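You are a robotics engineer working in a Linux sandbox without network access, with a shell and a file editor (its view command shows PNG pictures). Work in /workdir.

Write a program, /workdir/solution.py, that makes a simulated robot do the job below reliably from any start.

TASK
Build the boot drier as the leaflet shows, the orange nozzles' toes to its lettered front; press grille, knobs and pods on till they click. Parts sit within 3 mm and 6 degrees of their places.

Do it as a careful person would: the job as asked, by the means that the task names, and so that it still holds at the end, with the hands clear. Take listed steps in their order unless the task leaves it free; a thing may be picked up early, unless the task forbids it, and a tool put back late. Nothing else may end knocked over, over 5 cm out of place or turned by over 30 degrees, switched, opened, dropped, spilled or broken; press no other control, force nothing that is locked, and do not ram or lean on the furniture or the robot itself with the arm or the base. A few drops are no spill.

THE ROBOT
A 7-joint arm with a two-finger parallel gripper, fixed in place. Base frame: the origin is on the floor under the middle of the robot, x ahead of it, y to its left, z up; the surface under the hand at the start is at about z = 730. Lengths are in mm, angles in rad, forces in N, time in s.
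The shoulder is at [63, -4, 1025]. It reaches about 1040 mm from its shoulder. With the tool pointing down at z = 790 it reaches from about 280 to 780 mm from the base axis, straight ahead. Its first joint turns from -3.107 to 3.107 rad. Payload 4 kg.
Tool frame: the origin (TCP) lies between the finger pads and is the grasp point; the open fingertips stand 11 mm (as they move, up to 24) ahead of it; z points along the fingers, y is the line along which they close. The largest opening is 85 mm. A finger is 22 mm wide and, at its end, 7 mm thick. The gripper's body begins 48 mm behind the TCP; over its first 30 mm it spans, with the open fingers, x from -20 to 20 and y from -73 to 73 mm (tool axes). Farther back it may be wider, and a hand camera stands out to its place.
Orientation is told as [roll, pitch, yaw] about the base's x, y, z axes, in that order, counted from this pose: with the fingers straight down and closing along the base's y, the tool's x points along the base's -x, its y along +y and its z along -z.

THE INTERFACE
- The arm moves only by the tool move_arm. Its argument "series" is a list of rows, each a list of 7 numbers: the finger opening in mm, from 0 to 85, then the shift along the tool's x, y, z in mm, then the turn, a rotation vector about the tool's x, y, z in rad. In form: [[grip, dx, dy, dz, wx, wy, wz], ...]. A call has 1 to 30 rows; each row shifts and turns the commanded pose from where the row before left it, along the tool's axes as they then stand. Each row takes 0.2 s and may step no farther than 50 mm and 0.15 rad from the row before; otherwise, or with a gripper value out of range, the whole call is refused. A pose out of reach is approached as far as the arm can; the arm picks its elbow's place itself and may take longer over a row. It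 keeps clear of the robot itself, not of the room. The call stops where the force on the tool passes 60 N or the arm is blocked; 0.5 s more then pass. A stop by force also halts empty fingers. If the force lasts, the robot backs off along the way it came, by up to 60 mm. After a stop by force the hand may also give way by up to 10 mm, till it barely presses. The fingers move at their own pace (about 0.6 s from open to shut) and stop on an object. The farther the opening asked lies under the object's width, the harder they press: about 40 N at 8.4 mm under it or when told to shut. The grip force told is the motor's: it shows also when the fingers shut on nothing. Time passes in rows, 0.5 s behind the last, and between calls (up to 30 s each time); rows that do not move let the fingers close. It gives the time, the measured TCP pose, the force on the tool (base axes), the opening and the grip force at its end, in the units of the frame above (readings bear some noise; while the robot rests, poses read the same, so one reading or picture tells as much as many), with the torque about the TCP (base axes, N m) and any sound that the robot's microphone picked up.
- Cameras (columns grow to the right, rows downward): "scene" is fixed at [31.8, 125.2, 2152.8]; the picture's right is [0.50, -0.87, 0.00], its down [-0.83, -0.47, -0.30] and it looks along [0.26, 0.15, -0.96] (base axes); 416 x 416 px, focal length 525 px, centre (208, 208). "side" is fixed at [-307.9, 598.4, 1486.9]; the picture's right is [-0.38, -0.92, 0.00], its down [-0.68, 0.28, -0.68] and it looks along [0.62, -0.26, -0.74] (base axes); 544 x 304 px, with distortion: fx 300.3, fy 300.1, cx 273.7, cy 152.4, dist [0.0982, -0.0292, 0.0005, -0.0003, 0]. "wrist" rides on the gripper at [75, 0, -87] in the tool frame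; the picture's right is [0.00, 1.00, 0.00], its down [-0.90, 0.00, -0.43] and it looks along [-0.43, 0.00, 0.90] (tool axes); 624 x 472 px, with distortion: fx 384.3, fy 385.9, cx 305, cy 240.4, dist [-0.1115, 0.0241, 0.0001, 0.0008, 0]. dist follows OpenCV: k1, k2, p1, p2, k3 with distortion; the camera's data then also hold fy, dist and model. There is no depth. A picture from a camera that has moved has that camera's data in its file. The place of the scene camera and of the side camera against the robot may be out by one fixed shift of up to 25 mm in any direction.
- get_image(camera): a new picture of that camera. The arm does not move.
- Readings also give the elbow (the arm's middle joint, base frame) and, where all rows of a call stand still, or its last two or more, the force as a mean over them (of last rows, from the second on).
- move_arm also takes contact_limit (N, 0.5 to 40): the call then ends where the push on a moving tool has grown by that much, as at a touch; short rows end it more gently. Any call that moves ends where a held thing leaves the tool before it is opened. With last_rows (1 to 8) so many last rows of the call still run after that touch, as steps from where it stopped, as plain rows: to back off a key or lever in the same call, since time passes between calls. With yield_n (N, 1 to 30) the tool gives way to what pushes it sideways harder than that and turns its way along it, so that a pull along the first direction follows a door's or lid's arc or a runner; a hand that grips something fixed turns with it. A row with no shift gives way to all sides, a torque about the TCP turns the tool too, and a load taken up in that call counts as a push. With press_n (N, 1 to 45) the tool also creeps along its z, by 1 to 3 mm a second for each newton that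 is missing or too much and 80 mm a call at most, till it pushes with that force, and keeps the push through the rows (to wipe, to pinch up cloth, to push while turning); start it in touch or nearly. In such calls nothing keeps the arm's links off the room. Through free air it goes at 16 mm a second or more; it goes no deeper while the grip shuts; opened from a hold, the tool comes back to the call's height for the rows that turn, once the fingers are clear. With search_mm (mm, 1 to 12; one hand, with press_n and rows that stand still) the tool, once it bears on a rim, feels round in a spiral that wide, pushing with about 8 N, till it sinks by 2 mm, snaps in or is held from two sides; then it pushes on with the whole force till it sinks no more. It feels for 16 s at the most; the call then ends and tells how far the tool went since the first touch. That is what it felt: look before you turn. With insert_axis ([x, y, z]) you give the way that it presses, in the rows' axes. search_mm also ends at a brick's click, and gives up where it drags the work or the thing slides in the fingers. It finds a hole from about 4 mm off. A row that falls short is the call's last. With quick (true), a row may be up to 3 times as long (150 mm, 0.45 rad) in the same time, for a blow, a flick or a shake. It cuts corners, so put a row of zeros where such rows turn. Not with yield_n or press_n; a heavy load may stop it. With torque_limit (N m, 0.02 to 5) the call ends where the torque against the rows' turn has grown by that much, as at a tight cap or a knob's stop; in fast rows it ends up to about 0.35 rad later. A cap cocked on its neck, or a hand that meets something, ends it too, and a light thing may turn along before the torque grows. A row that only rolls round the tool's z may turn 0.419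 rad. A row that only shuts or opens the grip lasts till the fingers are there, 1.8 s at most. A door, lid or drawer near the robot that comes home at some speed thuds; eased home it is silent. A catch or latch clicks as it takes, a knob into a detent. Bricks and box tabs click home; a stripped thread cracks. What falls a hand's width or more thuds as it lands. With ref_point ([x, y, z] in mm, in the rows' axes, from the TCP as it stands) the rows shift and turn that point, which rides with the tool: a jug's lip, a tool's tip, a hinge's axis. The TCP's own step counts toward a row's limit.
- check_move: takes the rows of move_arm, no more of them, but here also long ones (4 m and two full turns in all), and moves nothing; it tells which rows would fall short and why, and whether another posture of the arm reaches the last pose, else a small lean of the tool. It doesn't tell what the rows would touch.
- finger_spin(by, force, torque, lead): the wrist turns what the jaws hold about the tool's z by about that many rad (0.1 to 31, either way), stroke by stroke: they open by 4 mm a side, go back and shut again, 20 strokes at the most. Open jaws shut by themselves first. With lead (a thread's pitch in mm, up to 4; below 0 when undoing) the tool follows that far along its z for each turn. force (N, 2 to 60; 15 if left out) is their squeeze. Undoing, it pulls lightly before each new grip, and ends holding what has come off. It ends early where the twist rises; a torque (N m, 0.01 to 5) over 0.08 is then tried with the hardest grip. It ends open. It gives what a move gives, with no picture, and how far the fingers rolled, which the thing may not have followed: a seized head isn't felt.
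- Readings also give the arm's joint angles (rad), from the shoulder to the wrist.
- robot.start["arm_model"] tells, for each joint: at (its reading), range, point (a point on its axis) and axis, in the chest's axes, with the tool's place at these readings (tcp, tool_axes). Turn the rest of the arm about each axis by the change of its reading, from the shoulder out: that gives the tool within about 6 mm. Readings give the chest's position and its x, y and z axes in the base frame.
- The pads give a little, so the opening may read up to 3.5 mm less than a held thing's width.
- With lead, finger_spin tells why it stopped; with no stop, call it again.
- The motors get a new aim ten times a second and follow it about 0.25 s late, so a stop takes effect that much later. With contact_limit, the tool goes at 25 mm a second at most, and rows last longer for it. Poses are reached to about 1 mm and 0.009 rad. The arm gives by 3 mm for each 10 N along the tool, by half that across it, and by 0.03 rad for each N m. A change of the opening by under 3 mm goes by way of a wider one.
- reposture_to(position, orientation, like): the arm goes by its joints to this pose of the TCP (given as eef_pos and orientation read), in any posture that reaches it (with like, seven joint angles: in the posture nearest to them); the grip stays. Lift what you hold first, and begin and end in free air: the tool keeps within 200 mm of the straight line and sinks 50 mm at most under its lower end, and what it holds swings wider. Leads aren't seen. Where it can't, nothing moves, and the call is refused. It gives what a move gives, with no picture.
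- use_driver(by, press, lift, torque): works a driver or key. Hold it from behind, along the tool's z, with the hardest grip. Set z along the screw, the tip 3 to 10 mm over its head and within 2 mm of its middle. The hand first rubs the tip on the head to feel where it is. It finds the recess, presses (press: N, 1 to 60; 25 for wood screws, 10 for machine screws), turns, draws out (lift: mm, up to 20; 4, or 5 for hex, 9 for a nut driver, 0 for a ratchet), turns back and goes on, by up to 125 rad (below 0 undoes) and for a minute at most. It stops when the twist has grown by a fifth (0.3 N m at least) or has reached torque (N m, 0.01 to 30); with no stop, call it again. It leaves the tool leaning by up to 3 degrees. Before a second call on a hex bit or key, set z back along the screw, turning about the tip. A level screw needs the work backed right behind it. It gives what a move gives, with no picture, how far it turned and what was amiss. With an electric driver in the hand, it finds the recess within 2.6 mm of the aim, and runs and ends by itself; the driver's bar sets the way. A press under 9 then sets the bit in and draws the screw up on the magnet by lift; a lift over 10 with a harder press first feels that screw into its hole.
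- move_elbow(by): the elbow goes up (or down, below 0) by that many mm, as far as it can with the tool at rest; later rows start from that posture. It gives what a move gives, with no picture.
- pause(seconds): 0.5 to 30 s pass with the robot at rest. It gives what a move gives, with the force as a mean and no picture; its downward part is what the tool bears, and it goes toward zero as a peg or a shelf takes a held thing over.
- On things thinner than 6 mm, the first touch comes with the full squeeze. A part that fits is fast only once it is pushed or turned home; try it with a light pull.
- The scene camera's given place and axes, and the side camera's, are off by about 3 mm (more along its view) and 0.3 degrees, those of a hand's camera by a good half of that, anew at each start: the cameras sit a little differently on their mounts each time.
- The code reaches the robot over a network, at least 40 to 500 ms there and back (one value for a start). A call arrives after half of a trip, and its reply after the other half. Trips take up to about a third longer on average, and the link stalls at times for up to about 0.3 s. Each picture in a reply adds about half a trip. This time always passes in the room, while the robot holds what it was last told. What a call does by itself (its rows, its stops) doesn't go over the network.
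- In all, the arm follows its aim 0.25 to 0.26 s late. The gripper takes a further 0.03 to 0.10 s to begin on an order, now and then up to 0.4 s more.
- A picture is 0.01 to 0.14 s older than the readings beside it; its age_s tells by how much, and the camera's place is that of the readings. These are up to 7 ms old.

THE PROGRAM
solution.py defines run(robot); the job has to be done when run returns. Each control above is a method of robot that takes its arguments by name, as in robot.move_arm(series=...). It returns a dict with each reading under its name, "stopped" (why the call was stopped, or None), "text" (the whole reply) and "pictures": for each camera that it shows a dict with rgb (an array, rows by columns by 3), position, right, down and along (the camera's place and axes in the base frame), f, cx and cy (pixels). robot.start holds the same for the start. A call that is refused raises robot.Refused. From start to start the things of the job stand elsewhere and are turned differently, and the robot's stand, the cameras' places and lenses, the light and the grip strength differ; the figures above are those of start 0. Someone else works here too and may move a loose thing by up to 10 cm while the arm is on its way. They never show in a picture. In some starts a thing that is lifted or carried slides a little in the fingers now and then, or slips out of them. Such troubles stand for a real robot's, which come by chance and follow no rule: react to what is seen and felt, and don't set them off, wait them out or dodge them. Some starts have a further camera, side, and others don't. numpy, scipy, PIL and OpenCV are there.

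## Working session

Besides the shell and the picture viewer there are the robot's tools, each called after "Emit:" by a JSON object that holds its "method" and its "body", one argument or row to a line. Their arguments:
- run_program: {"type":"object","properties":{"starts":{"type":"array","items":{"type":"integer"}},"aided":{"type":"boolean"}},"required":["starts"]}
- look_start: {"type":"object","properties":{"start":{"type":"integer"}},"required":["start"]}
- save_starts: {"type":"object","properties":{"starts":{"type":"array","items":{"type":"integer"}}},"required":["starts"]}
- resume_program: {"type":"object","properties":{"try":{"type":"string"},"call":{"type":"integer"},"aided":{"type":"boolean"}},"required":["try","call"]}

Start 0 reads:
t: 0.0
eef_pos: [369.6, 273.6, 1003.8]
orientation: [0.0, 0.0, 0.0]
ft_force: [1.0, 0.1, 0.0]
moment: [-0.01, -0.01, -0.01]
opening: 85.0
finger_force: 0.0
joint angles: [0.581, 0.298, -0.185, 1.649, 0.058, 1.199, 2.363]
elbow: [166.6, 66.1, 1424.9]
chest position: [-0.1, -0.0, 1024.7]
chest axes: [[1.0, 0.0, 0.0], [0.0, 1.0, 0.0], [0.0, 0.0, 1.0]]
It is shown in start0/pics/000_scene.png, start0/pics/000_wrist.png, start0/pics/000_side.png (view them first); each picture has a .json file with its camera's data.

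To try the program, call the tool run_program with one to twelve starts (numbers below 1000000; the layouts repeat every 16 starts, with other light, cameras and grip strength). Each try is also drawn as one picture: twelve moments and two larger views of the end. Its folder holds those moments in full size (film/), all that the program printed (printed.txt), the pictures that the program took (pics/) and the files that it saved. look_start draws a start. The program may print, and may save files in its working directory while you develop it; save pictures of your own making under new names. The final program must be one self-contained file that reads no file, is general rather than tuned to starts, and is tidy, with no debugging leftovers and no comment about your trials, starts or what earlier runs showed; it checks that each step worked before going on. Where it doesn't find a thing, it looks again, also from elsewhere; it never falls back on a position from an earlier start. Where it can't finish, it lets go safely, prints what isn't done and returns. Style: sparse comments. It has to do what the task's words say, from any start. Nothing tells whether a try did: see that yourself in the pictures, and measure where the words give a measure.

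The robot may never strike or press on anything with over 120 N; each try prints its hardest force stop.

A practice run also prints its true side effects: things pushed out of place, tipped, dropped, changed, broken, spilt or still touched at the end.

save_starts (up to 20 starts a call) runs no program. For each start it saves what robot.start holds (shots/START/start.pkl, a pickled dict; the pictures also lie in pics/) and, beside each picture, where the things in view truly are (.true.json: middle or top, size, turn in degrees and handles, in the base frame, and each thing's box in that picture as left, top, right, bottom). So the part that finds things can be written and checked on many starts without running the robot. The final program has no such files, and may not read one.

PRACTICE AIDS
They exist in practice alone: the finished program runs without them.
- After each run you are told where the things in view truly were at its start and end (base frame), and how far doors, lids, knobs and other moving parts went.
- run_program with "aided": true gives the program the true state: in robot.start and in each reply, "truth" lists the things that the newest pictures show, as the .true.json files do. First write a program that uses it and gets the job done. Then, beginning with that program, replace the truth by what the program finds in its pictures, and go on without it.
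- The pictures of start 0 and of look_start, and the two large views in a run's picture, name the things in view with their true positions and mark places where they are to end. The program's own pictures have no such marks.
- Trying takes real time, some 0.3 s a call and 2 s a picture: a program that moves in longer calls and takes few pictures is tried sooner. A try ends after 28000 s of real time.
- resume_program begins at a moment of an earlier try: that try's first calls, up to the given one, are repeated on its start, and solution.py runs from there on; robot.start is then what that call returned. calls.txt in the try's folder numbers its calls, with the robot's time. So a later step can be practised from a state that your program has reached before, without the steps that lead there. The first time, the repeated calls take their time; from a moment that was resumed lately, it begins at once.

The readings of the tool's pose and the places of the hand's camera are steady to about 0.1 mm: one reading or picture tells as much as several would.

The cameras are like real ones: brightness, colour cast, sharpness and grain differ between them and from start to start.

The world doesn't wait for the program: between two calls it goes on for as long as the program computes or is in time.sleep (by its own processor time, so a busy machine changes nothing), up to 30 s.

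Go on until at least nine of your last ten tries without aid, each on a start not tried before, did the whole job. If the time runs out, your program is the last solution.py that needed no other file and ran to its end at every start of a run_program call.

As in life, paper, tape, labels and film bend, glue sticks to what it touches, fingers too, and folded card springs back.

```bash
cd /workdir; ls -laR . | head -50; cat start0/pics/*.json; nproc; python3 -c "import sys; print(sys.version)"; python3 -c "import cv2, scipy, numpy; print(cv2.__version__, scipy.__version__, numpy.__version__)"
```

```text
.:
total 16
drwxr-xr-x  4 agent agent 4096 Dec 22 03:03 .
drwxr-xr-x 22 root  root  4096 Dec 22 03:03 ..
drwxr-xr-x  2 agent agent 4096 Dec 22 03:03 pics
drwxr-xr-x  3 agent agent 4096 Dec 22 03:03 start0

./pics:
total 8
drwxr-xr-x 2 agent agent 4096 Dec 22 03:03 .
drwxr-xr-x 4 agent agent 4096 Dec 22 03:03 ..

./start0:
total 12
drwxr-xr-x 3 agent agent 4096 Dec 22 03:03 .
drwxr-xr-x 4 agent agent 4096 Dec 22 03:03 ..
drwxr-xr-x 2 agent agent 4096 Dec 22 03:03 pics

./start0/pics:
total 968
drwxr-xr-x 2 agent agent   4096 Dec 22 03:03 .
drwxr-xr-x 3 agent agent   4096 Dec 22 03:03 ..
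-rw-r--r-- 1 agent agent    195 Jan  1  1970 000_scene.json
-rw-r--r-- 1 agent agent 274996 Jan  1  1970 000_scene.png
-rw-r--r-- 1 agent agent    276 Jan  1  1970 000_side.json
-rw-r--r-- 1 agent agent 262462 Jan  1  1970 000_side.png
-rw-r--r-- 1 agent agent    273 Jan  1  1970 000_wrist.json
-rw-r--r-- 1 agent agent 421991 Jan  1  1970 000_wrist.png
{"position": [31.8, 125.2, 2152.8], "right": [0.4953, -0.8687, 0.0], "down": [-0.8299, -0.4731, -0.2955], "along": [0.2567, 0.1464, -0.9553], "f": 524.6, "cx": 208.0, "cy": 208.0, "age_s": 0.104}{"position": [-307.9, 598.4, 1486.9], "right": [-0.3839, -0.9234, 0.0], "down": [-0.6808, 0.283, -0.6756], "along": [0.6239, -0.2593, -0.7372], "f": 300.3, "cx": 273.7, "cy": 152.4, "fy": 300.1, "dist": [0.0982, -0.0292, 0.0005, -0.0003, 0], "model": "radial", "age_s": 0.123}{"position": [294.1, 274.6, 1090.4], "right": [-0.0005, 1.0, -0.0011], "down": [0.9034, 0.0008, 0.4288], "along": [0.4288, -0.0008, -0.9034], "f": 384.3, "cx": 305.0, "cy": 240.4, "fy": 385.9, "dist": [-0.1115, 0.0241, 0.0001, 0.0008, 0], "model": "radial", "age_s": 0.098}2
3.13.15 (main, Aug  5 2026, 12:25:43) [GCC 15.3.0]
4.12.0 1.16.1 2.3.5
```

View /workdir/start0/pics/000_scene.png

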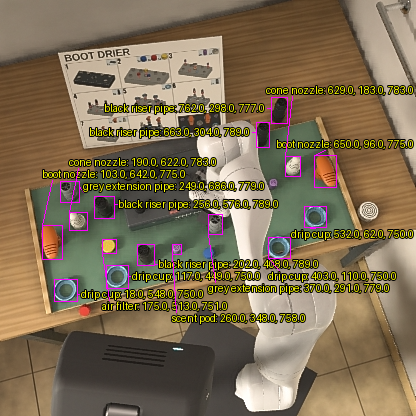

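View /workdir/start0/pics/000_wrist.png

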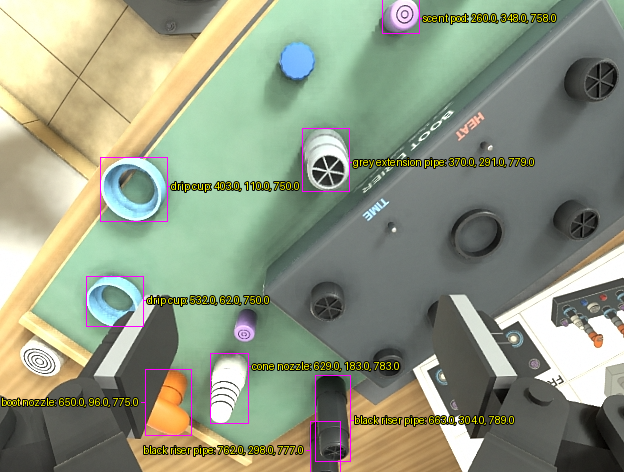

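View /workdir/start0/pics/000_side.png

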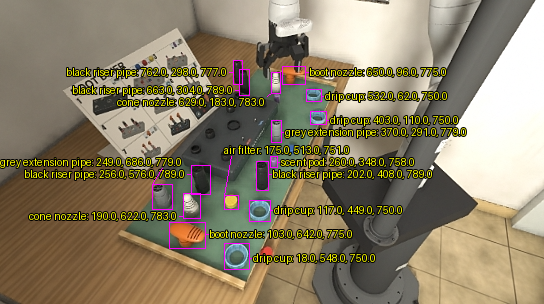

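Emit:
{"method": "save_starts", "body": {
  "starts": [0,1,2,3,4,5,6,7,8,9,10,11,12,13,14,15]
}}

```text
shots/0: start.pkl, pics/000_scene.true.json, pics/000_wrist.true.json, pics/000_side.true.json
shots/1: start.pkl, pics/000_scene.true.json, pics/000_wrist.true.json, pics/000_side.true.json
shots/2: start.pkl, pics/000_scene.true.json, pics/000_wrist.true.json, pics/000_side.true.json
shots/3: start.pkl, pics/000_scene.true.json, pics/000_wrist.true.json, pics/000_side.true.json
shots/4: start.pkl, pics/000_scene.true.json, pics/000_wrist.true.json, pics/000_side.true.json
shots/5: start.pkl, pics/000_scene.true.json, pics/000_wrist.true.json, pics/000_side.true.json
shots/6: start.pkl, pics/000_scene.true.json, pics/000_wrist.true.json, pics/000_side.true.json
shots/7: start.pkl, pics/000_scene.true.json, pics/000_wrist.true.json, pics/000_side.true.json
shots/8: start.pkl, pics/000_scene.true.json, pics/000_wrist.true.json, pics/000_side.true.json
shots/9: start.pkl, pics/000_scene.true.json, pics/000_wrist.true.json, pics/000_side.true.json
shots/10: start.pkl, pics/000_scene.true.json, pics/000_wrist.true.json, pics/000_side.true.json
shots/11: start.pkl, pics/000_scene.true.json, pics/000_wrist.true.json, pics/000_side.true.json
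shots/12: start.pkl, pics/000_scene.true.json, pics/000_wrist.true.json, pics/000_side.true.json
shots/13: start.pkl, pics/000_scene.true.json, pics/000_wrist.true.json, pics/000_side.true.json
shots/14: start.pkl, pics/000_scene.true.json, pics/000_wrist.true.json, pics/000_side.true.json
shots/15: start.pkl, pics/000_scene.true.json, pics/000_wrist.true.json, pics/000_side.true.json
```

```bash
cd /workdir; ls -R shots/0; cat shots/0/pics/000_scene.true.json; echo; cat shots/0/pics/000_wrist.true.json; echo; python3 -c "
import pickle
s=pickle.load(open('shots/0/start.pkl','rb'))
for k,v in s.items():
    if k=='pictures':
        for c,p in v.items(): print(c,{kk:(vv if kk!='rgb' else vv.shape) for kk,vv in p.items()})
    else: print(k,v)
"; pip list 2>/dev/null
```

```text
shots/0:
pics
start.pkl

shots/0/pics:
000_scene.json
000_scene.png
000_scene.true.json
000_side.json
000_side.png
000_side.true.json
000_wrist.json
000_wrist.png
000_wrist.true.json
{"time_s": 0.0, "things": [{"name": "black riser pipe", "centre": [256.0, 576.0, 789.0], "size": [39.0, 39.0, 95.0], "yaw": 63.0, "tilt": 0, "foot_top_z": [742.0, 837.0], "box": [94, 196, 114, 218]}, {"name": "drip cup", "centre": [117.0, 449.0, 750.0], "size": [58.0, 58.0, 16.0], "yaw": -45.0, "tilt": 0, "foot_top_z": [742.0, 758.0], "box": [106, 265, 128, 288]}, {"name": "black riser pipe", "centre": [202.0, 408.0, 789.0], "size": [39.0, 39.0, 95.0], "yaw": -126.0, "tilt": 0, "foot_top_z": [742.0, 837.0], "box": [137, 244, 154, 265]}, {"name": "drip cup", "centre": [18.0, 548.0, 750.0], "size": [58.0, 58.0, 16.0], "yaw": -45.0, "tilt": 0, "foot_top_z": [742.0, 758.0], "box": [54, 279, 77, 301]}, {"name": "grey extension pipe", "centre": [249.0, 686.0, 779.0], "size": [39.0, 39.0, 75.0], "yaw": -45.0, "tilt": 0, "foot_top_z":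 [742.0, 817.0], "box": [60, 181, 79, 202]}, {"name": "boot nozzle", "centre": [103.0, 642.0, 775.0], "size": [41.0, 96.0, 67.0], "yaw": -45.0, "tilt": 0, "foot_top_z": [742.0, 809.0], "box": [42, 225, 62, 259]}, {"name": "cone nozzle", "centre": [190.0, 622.0, 783.0], "size": [39.0, 39.0, 82.0], "yaw": -45.0, "tilt": 0, "foot_top_z": [742.0, 824.0], "box": [69, 212, 87, 230]}, {"name": "black riser pipe", "centre": [663.0, 304.0, 789.0], "size": [39.0, 39.0, 95.0], "yaw": -65.0, "tilt": 0, "foot_top_z": [742.0, 837.0], "box": [256, 122, 269, 147]}, {"name": "drip cup", "centre": [403.0, 110.0, 750.0], "size": [58.0, 58.0, 16.0], "yaw": -11.0, "tilt": 0, "foot_top_z": [742.0, 758.0], "box": [268, 237, 290, 258]}, {"name": "black riser pipe", "centre": [762.0, 298.0, 777.0], "size": [39.0, 39.0, 95.0], "yaw": -171.0, "tilt": 0, "foot_top_z": [730.0, 825.0], "box": [271, 97, 287, 123]}, {"name": "drip cup", "centre": [532.0, 62.0, 750.0], "size": [58.0, 58.0, 16.0], "yaw": -115.0, "tilt": 0, "foot_top_z": [742.0, 758.0], "box": [304, 206, 326, 227]}, {"name": "grey extension pipe", "centre": [370.0, 291.0, 779.0], "size": [39.0, 39.0, 75.0], "yaw": -100.0, "tilt": 0, "foot_top_z": [742.0, 817.0], "box": [208, 214, 222, 234]}, {"name": "boot nozzle", "centre": [650.0, 96.0, 775.0], "size": [41.0, 96.0, 67.0], "yaw": -45.0, "tilt": 0, "foot_top_z": [742.0, 809.0], "box": [314, 155, 336, 187]}, {"name": "cone nozzle", "centre": [629.0, 183.0, 783.0], "size": [39.0, 39.0, 82.0], "yaw": -45.0, "tilt": 0, "foot_top_z": [742.0, 824.0], "box": [285, 156, 300, 176]}, {"name": "air filter", "centre": [175.0, 513.0, 751.0], "size": [37.0, 37.0, 18.0], "yaw": -45.0, "tilt": 0, "foot_top_z": [742.0, 760.0], "box": [102, 239, 116, 253]}, {"name": "scent pod", "centre": [260.0, 348.0, 758.0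], "size": [22.0, 22.0, 32.0], "yaw": -124.0, "tilt": 0, "foot_top_z": [742.0, 774.0], "box": [172, 244, 181, 254]}]}
{"time_s": 0.0, "things": [{"name": "black riser pipe", "centre": [256.0, 576.0, 789.0], "size": [39.0, 39.0, 95.0], "yaw": 63.0, "tilt": 0, "foot_top_z": [742.0, 837.0]}, {"name": "drip cup", "centre": [117.0, 449.0, 750.0], "size": [58.0, 58.0, 16.0], "yaw": -45.0, "tilt": 0, "foot_top_z": [742.0, 758.0]}, {"name": "black riser pipe", "centre": [202.0, 408.0, 789.0], "size": [39.0, 39.0, 95.0], "yaw": -126.0, "tilt": 0, "foot_top_z": [742.0, 837.0]}, {"name": "drip cup", "centre": [18.0, 548.0, 750.0], "size": [58.0, 58.0, 16.0], "yaw": -45.0, "tilt": 0, "foot_top_z": [742.0, 758.0]}, {"name": "grey extension pipe", "centre": [249.0, 686.0, 779.0], "size": [39.0, 39.0, 75.0], "yaw": -45.0, "tilt": 0, "foot_top_z": [742.0, 817.0]}, {"name": "boot nozzle", "centre": [103.0, 642.0, 775.0], "size": [41.0, 96.0, 67.0], "yaw": -45.0, "tilt": 0, "foot_top_z": [742.0, 809.0]}, {"name": "cone nozzle", "centre": [190.0, 622.0, 783.0], "size": [39.0, 39.0, 82.0], "yaw": -45.0, "tilt": 0, "foot_top_z": [742.0, 824.0]}, {"name": "black riser pipe", "centre": [663.0, 304.0, 789.0], "size": [39.0, 39.0, 95.0], "yaw": -65.0, "tilt": 0, "foot_top_z": [742.0, 837.0], "box": [315, 375, 350, 461]}, {"name": "drip cup", "centre": [403.0, 110.0, 750.0], "size": [58.0, 58.0, 16.0], "yaw": -11.0, "tilt": 0, "foot_top_z": [742.0, 758.0], "box": [100, 157, 167, 221]}, {"name": "black riser pipe", "centre": [762.0, 298.0, 777.0], "size": [39.0, 39.0, 95.0], "yaw": -171.0, "tilt": 0, "foot_top_z": [730.0, 825.0], "box": [310, 421, 340, 484]}, {"name": "drip cup", "centre": [532.0, 62.0, 750.0], "size": [58.0, 58.0, 16.0], "yaw": -115.0, "tilt": 0, "foot_top_z": [742.0, 758.0], "box":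 [86, 276, 143, 326]}, {"name": "grey extension pipe", "centre": [370.0, 291.0, 779.0], "size": [39.0, 39.0, 75.0], "yaw": -100.0, "tilt": 0, "foot_top_z": [742.0, 817.0], "box": [302, 128, 349, 191]}, {"name": "boot nozzle", "centre": [650.0, 96.0, 775.0], "size": [41.0, 96.0, 67.0], "yaw": -45.0, "tilt": 0, "foot_top_z": [742.0, 809.0], "box": [145, 369, 191, 435]}, {"name": "cone nozzle", "centre": [629.0, 183.0, 783.0], "size": [39.0, 39.0, 82.0], "yaw": -45.0, "tilt": 0, "foot_top_z": [742.0, 824.0], "box": [210, 353, 248, 423]}, {"name": "air filter", "centre": [175.0, 513.0, 751.0], "size": [37.0, 37.0, 18.0], "yaw": -45.0, "tilt": 0, "foot_top_z": [742.0, 760.0]}, {"name": "scent pod", "centre": [260.0, 348.0, 758.0], "size": [22.0, 22.0, 32.0], "yaw": -124.0, "tilt": 0, "foot_top_z": [742.0, 774.0], "box": [382, -2, 419, 33]}]}
stopped None
text t: 0.0
eef_pos: [369.6, 273.6, 1003.8]
orientation: [0.0, 0.0, 0.0]
ft_force: [1.0, 0.1, 0.0]
moment: [-0.01, -0.01, -0.01]
opening: 85.0
finger_force: 0.0
joint angles: [0.581, 0.298, -0.185, 1.649, 0.058, 1.199, 2.363]
elbow: [166.6, 66.1, 1424.9]
chest position: [-0.1, -0.0, 1024.7]
chest axes: [[1.0, 0.0, 0.0], [0.0, 1.0, 0.0], [0.0, 0.0, 1.0]]
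t 0.0
eef_pos [369.6, 273.6, 1003.8]
orientation [0.0, 0.0, 0.0]
ft_force [1.0, 0.1, 0.0]
moment [-0.01, -0.01, -0.01]
opening 85.0
finger_force 0.0
joint angles [0.581, 0.298, -0.185, 1.649, 0.058, 1.199, 2.363]
elbow [166.6, 66.1, 1424.9]
chest position [-0.1, -0.0, 1024.7]
chest axes [[1.0, 0.0, 0.0], [0.0, 1.0, 0.0], [0.0, 0.0, 1.0]]
scene {'position': array([  31.8,  125.2, 2152.8]), 'right': array([ 0.4953, -0.8687,  0.    ]), 'down': array([-0.8299, -0.4731, -0.2955]), 'along': array([ 0.2567,  0.1464, -0.9553]), 'f': 524.6, 'cx': 208.0, 'cy': 208.0, 'age_s': 0.104, 'rgb': (416, 416, 3)}
wrist {'position': array([ 294.1,  274.6, 1090.4]), 'right': array([-5.0e-04,  1.0e+00, -1.1e-03]), 'down': array([9.034e-01, 8.000e-04, 4.288e-01]), 'along': array([ 4.288e-01, -8.000e-04, -9.034e-01]), 'f': 384.3, 'cx': 305.0, 'cy': 240.4, 'fy': 385.9, 'dist': array([-1.115e-01,  2.410e-02,  1.000e-04,  8.000e-04,  0.000e+00]), 'model': 'radial', 'age_s': 0.098, 'rgb': (472, 624, 3)}
side {'position': array([-307.9,  598.4, 1486.9]), 'right': array([-0.3839, -0.9234,  0.    ]), 'down': array([-0.6808,  0.283 , -0.6756]), 'along': array([ 0.6239, -0.2593, -0.7372]), 'f': 300.3, 'cx': 273.7, 'cy': 152.4, 'fy': 300.1, 'dist': array([ 0.0982, -0.0292,  0.0005, -0.0003,  0.    ]), 'model': 'radial', 'age_s': 0.123, 'rgb': (304, 544, 3)}
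arm_model {'at': [0.58154, 0.29915, -0.18466, 1.64864, 0.05812, 1.19904, 2.3623], 'range': [[-3.05433, 3.05433], [-2.19911, 2.19911], [-3.05433, 3.05433], [0.03491, 2.53073], [-3.05433, 3.05433], [-2.04204, 2.04204], [-3.05433, 3.05433]], 'point': [[60.0, 0.0, -128.4], [63.0, -4.5, 0.0], [118.3, 24.2, 201.0], [165.7, 62.9, 402.4], [299.5, 204.0, 327.1], [369.6, 273.5, 288.6], [369.5, 273.7, 121.2]], 'axis': [[0.0, 0.0, 1.0], [-0.5493, 0.8356, 0.0], [-0.2463, -0.1619, -0.9556], [-0.6866, 0.725, 0.0541], [-0.6629, -0.6548, 0.3631], [-0.7028, 0.7114, 0.0], [-0.0001, -0.0001, 1.0]], 'slides': [False, False, False, False, False, False, False], 'tcp': [369.5, 273.7, -20.9], 'tool_axes': [[-1.0, -0.0001, -0.0001], [-0.0001, 1.0, 0.0001], [0.0001, 0.0001, -1.0]]}
```

```bash
cd /workdir; mkdir -p v; python3 -c "
import cv2, numpy as np
for j in range(4):
    ims=[cv2.resize(cv2.imread(f'shots/{i}/pics/000_scene.png'),(832,832),interpolation=cv2.INTER_CUBIC) for i in range(4*j,4*j+4)]
    cv2.imwrite(f'v/scene{j}.png',np.vstack([np.hstack(ims[:2]),np.hstack(ims[2:])]))
    ims=[cv2.imread(f'shots/{i}/pics/000_wrist.png') for i in range(4*j,4*j+4)]
    print([i.shape for i in ims])
    cv2.imwrite(f'v/wrist{j}.png',np.vstack([np.hstack(ims[:2]),np.hstack(ims[2:])]))
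import pickle
for i in range(16):
    s=pickle.load(open(f'shots/{i}/start.pkl','rb'))
    print(i,s['eef_pos'],s['orientation'],s['chest position'],s['joint angles'],{c:(p['rgb'].shape[:2],round(p['f']),p['position'].round().tolist()) for c,p in s['pictures'].items()})
"
```

```text
[(472, 624, 3), (472, 624, 3), (472, 624, 3), (472, 624, 3)]
[(472, 624, 3), (472, 624, 3), (472, 624, 3), (472, 624, 3)]
[(472, 624, 3), (472, 624, 3), (472, 624, 3), (472, 624, 3)]
[(472, 624, 3), (472, 624, 3), (472, 624, 3), (472, 624, 3)]
0 [369.6, 273.6, 1003.8] [0.0, 0.0, 0.0] [-0.1, -0.0, 1024.7] [0.581, 0.298, -0.185, 1.649, 0.058, 1.199, 2.363] {'scene': ((416, 416), 525, [32.0, 125.0, 2153.0]), 'wrist': ((472, 624), 384, [294.0, 275.0, 1090.0]), 'side': ((304, 544), 300, [-308.0, 598.0, 1487.0])}
1 [64.5, 425.5, 1035.1] [0.0, 0.0, 0.0] [-0.1, 0.1, 1024.7] [1.539, 0.295, -0.024, 1.543, 0.007, 1.304, 1.578] {'scene': ((416, 416), 400, [358.0, -32.0, 1818.0]), 'wrist': ((472, 624), 384, [-10.0, 424.0, 1121.0]), 'side': ((304, 544), 398, [-899.0, 1083.0, 1927.0])}
2 [425.3, 174.1, 1104.4] [0.0, 0.0, 0.0] [0.0, 0.0, 1024.8] [0.068, 0.257, -0.503, 1.407, 0.122, 1.508, 2.578] {'scene': ((416, 416), 500, [74.0, -143.0, 2142.0]), 'wrist': ((472, 624), 384, [350.0, 173.0, 1191.0]), 'side': ((304, 544), 280, [-305.0, 510.0, 1540.0])}
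3 [517.0, -167.5, 1029.1] [0.0, 0.0, 0.0] [0.0, -0.2, 1024.6] [0.093, 0.497, 0.738, 1.363, -0.332, 1.405, -2.503] {'scene': ((416, 416), 480, [15.0, 259.0, 2113.0]), 'wrist': ((472, 624), 384, [442.0, -168.0, 1116.0]), 'side': ((304, 544), 278, [68.0, 615.0, 1487.0])}
4 [93.1, 450.2, 1010.7] [0.0, 0.0, 0.0] [-0.0, -0.1, 1024.6] [1.452, 0.374, -0.061, 1.511, 0.023, 1.258, 1.625] {'scene': ((416, 416), 572, [370.0, -144.0, 2108.0]), 'wrist': ((472, 624), 384, [18.0, 449.0, 1098.0]), 'side': ((304, 544), 316, [-360.0, 351.0, 1436.0])}
5 [330.9, -319.3, 1076.1] [0.0, 0.0, 0.0] [-0.1, 0.1, 1024.6] [-0.846, 0.258, 0.033, 1.459, -0.009, 1.424, -2.262] {'scene': ((416, 416), 427, [166.0, 178.0, 1821.0]), 'wrist': ((472, 624), 384, [257.0, -320.0, 1163.0]), 'side': ((304, 544), 374, [86.0, 943.0, 1662.0])}
6 [17.8, 459.5, 1010.0] [0.0, 0.0, 0.0] [0.1, -0.1, 1024.9] [1.66, 0.394, 0.0, 1.48, 0.0, 1.267, 1.482] {'scene': ((416, 416), 370, [403.0, -94.0, 1812.0]), 'wrist': ((472, 624), 384, [-57.0, 458.0, 1096.0]), 'side': ((304, 544), 246, [-90.0, 703.0, 1605.0])}
7 [299.9, 348.5, 1046.7] [0.0, 0.0, 0.0] [0.1, -0.0, 1024.9] [0.946, 0.283, -0.026, 1.52, 0.007, 1.337, 2.169] {'scene': ((416, 416), 351, [486.0, 476.0, 1854.0]), 'wrist': ((472, 624), 384, [224.0, 348.0, 1133.0]), 'side': ((304, 544), 259, [-180.0, 809.0, 1473.0])}
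8 [175.4, 332.6, 1111.7] [0.0, 0.0, 0.0] [0.2, 0.1, 1024.8] [1.236, 0.093, 0.002, 1.552, 0.0, 1.497, 1.909] {'scene': ((416, 416), 552, [402.0, -231.0, 2132.0]), 'wrist': ((472, 624), 384, [99.0, 332.0, 1198.0]), 'side': ((304, 544), 272, [-136.0, 791.0, 1576.0])}
9 [120.1, 356.7, 1090.6] [0.0, 0.0, 0.0] [0.0, -0.0, 1024.9] [1.395, 0.119, -0.007, 1.587, 0.0, 1.436, 1.74] {'scene': ((416, 416), 400, [221.0, 222.0, 1875.0]), 'wrist': ((472, 624), 384, [45.0, 358.0, 1177.0]), 'side': ((304, 544), 325, [-476.0, 493.0, 1409.0])}
10 [385.6, -250.6, 1112.4] [0.0, 0.0, 0.0] [-0.1, -0.0, 1024.8] [-0.264, 0.241, 0.531, 1.393, -0.122, 1.539, -2.356] {'scene': ((416, 416), 357, [215.0, 212.0, 1841.0]), 'wrist': ((472, 624), 384, [312.0, -250.0, 1199.0]), 'side': ((304, 544), 301, [-58.0, 633.0, 1471.0])}
11 [474.8, -93.2, 1049.5] [0.0, 0.0, 0.0] [0.0, 0.0, 1024.8] [0.241, 0.314, 0.644, 1.525, -0.19, 1.367, -2.723] {'scene': ((416, 416), 405, [255.0, 351.0, 1804.0]), 'wrist': ((472, 624), 384, [400.0, -94.0, 1136.0]), 'side': ((304, 544), 389, [131.0, 1083.0, 1647.0])}
12 [475.7, 263.1, 1040.3] [0.0, 0.0, 0.0] [0.1, -0.1, 1024.8] [0.353, 0.475, -0.346, 1.288, 0.157, 1.407, 2.452] {'scene': ((416, 416), 373, [541.0, -137.0, 1840.0]), 'wrist': ((472, 624), 384, [400.0, 263.0, 1127.0]), 'side': ((304, 544), 353, [-31.0, 688.0, 1443.0])}
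13 [439.6, 319.6, 1061.4] [0.0, 0.0, 0.0] [0.0, 0.0, 1024.8] [0.654, 0.454, -0.073, 1.222, 0.031, 1.468, 2.419] {'scene': ((416, 416), 395, [223.0, 136.0, 1840.0]), 'wrist': ((472, 624), 384, [366.0, 319.0, 1148.0]), 'side': ((304, 544), 303, [-434.0, 502.0, 1405.0])}
14 [375.0, 321.3, 1037.6] [0.0, 0.0, 0.0] [0.0, -0.0, 1024.9] [0.757, 0.351, -0.049, 1.456, 0.017, 1.335, 2.334] {'scene': ((416, 416), 348, [223.0, -175.0, 1840.0]), 'wrist': ((472, 624), 384, [299.0, 322.0, 1124.0]), 'side': ((304, 544), 355, [582.0, 768.0, 1911.0])}
15 [243.6, 389.9, 1007.4] [0.0, 0.0, 0.0] [0.1, 0.1, 1024.8] [1.077, 0.33, -0.068, 1.587, 0.023, 1.225, 1.993] {'scene': ((416, 416), 351, [191.0, -47.0, 1840.0]), 'wrist': ((472, 624), 384, [169.0, 389.0, 1094.0]), 'side': ((304, 544), 398, [-219.0, 1373.0, 1765.0])}
```

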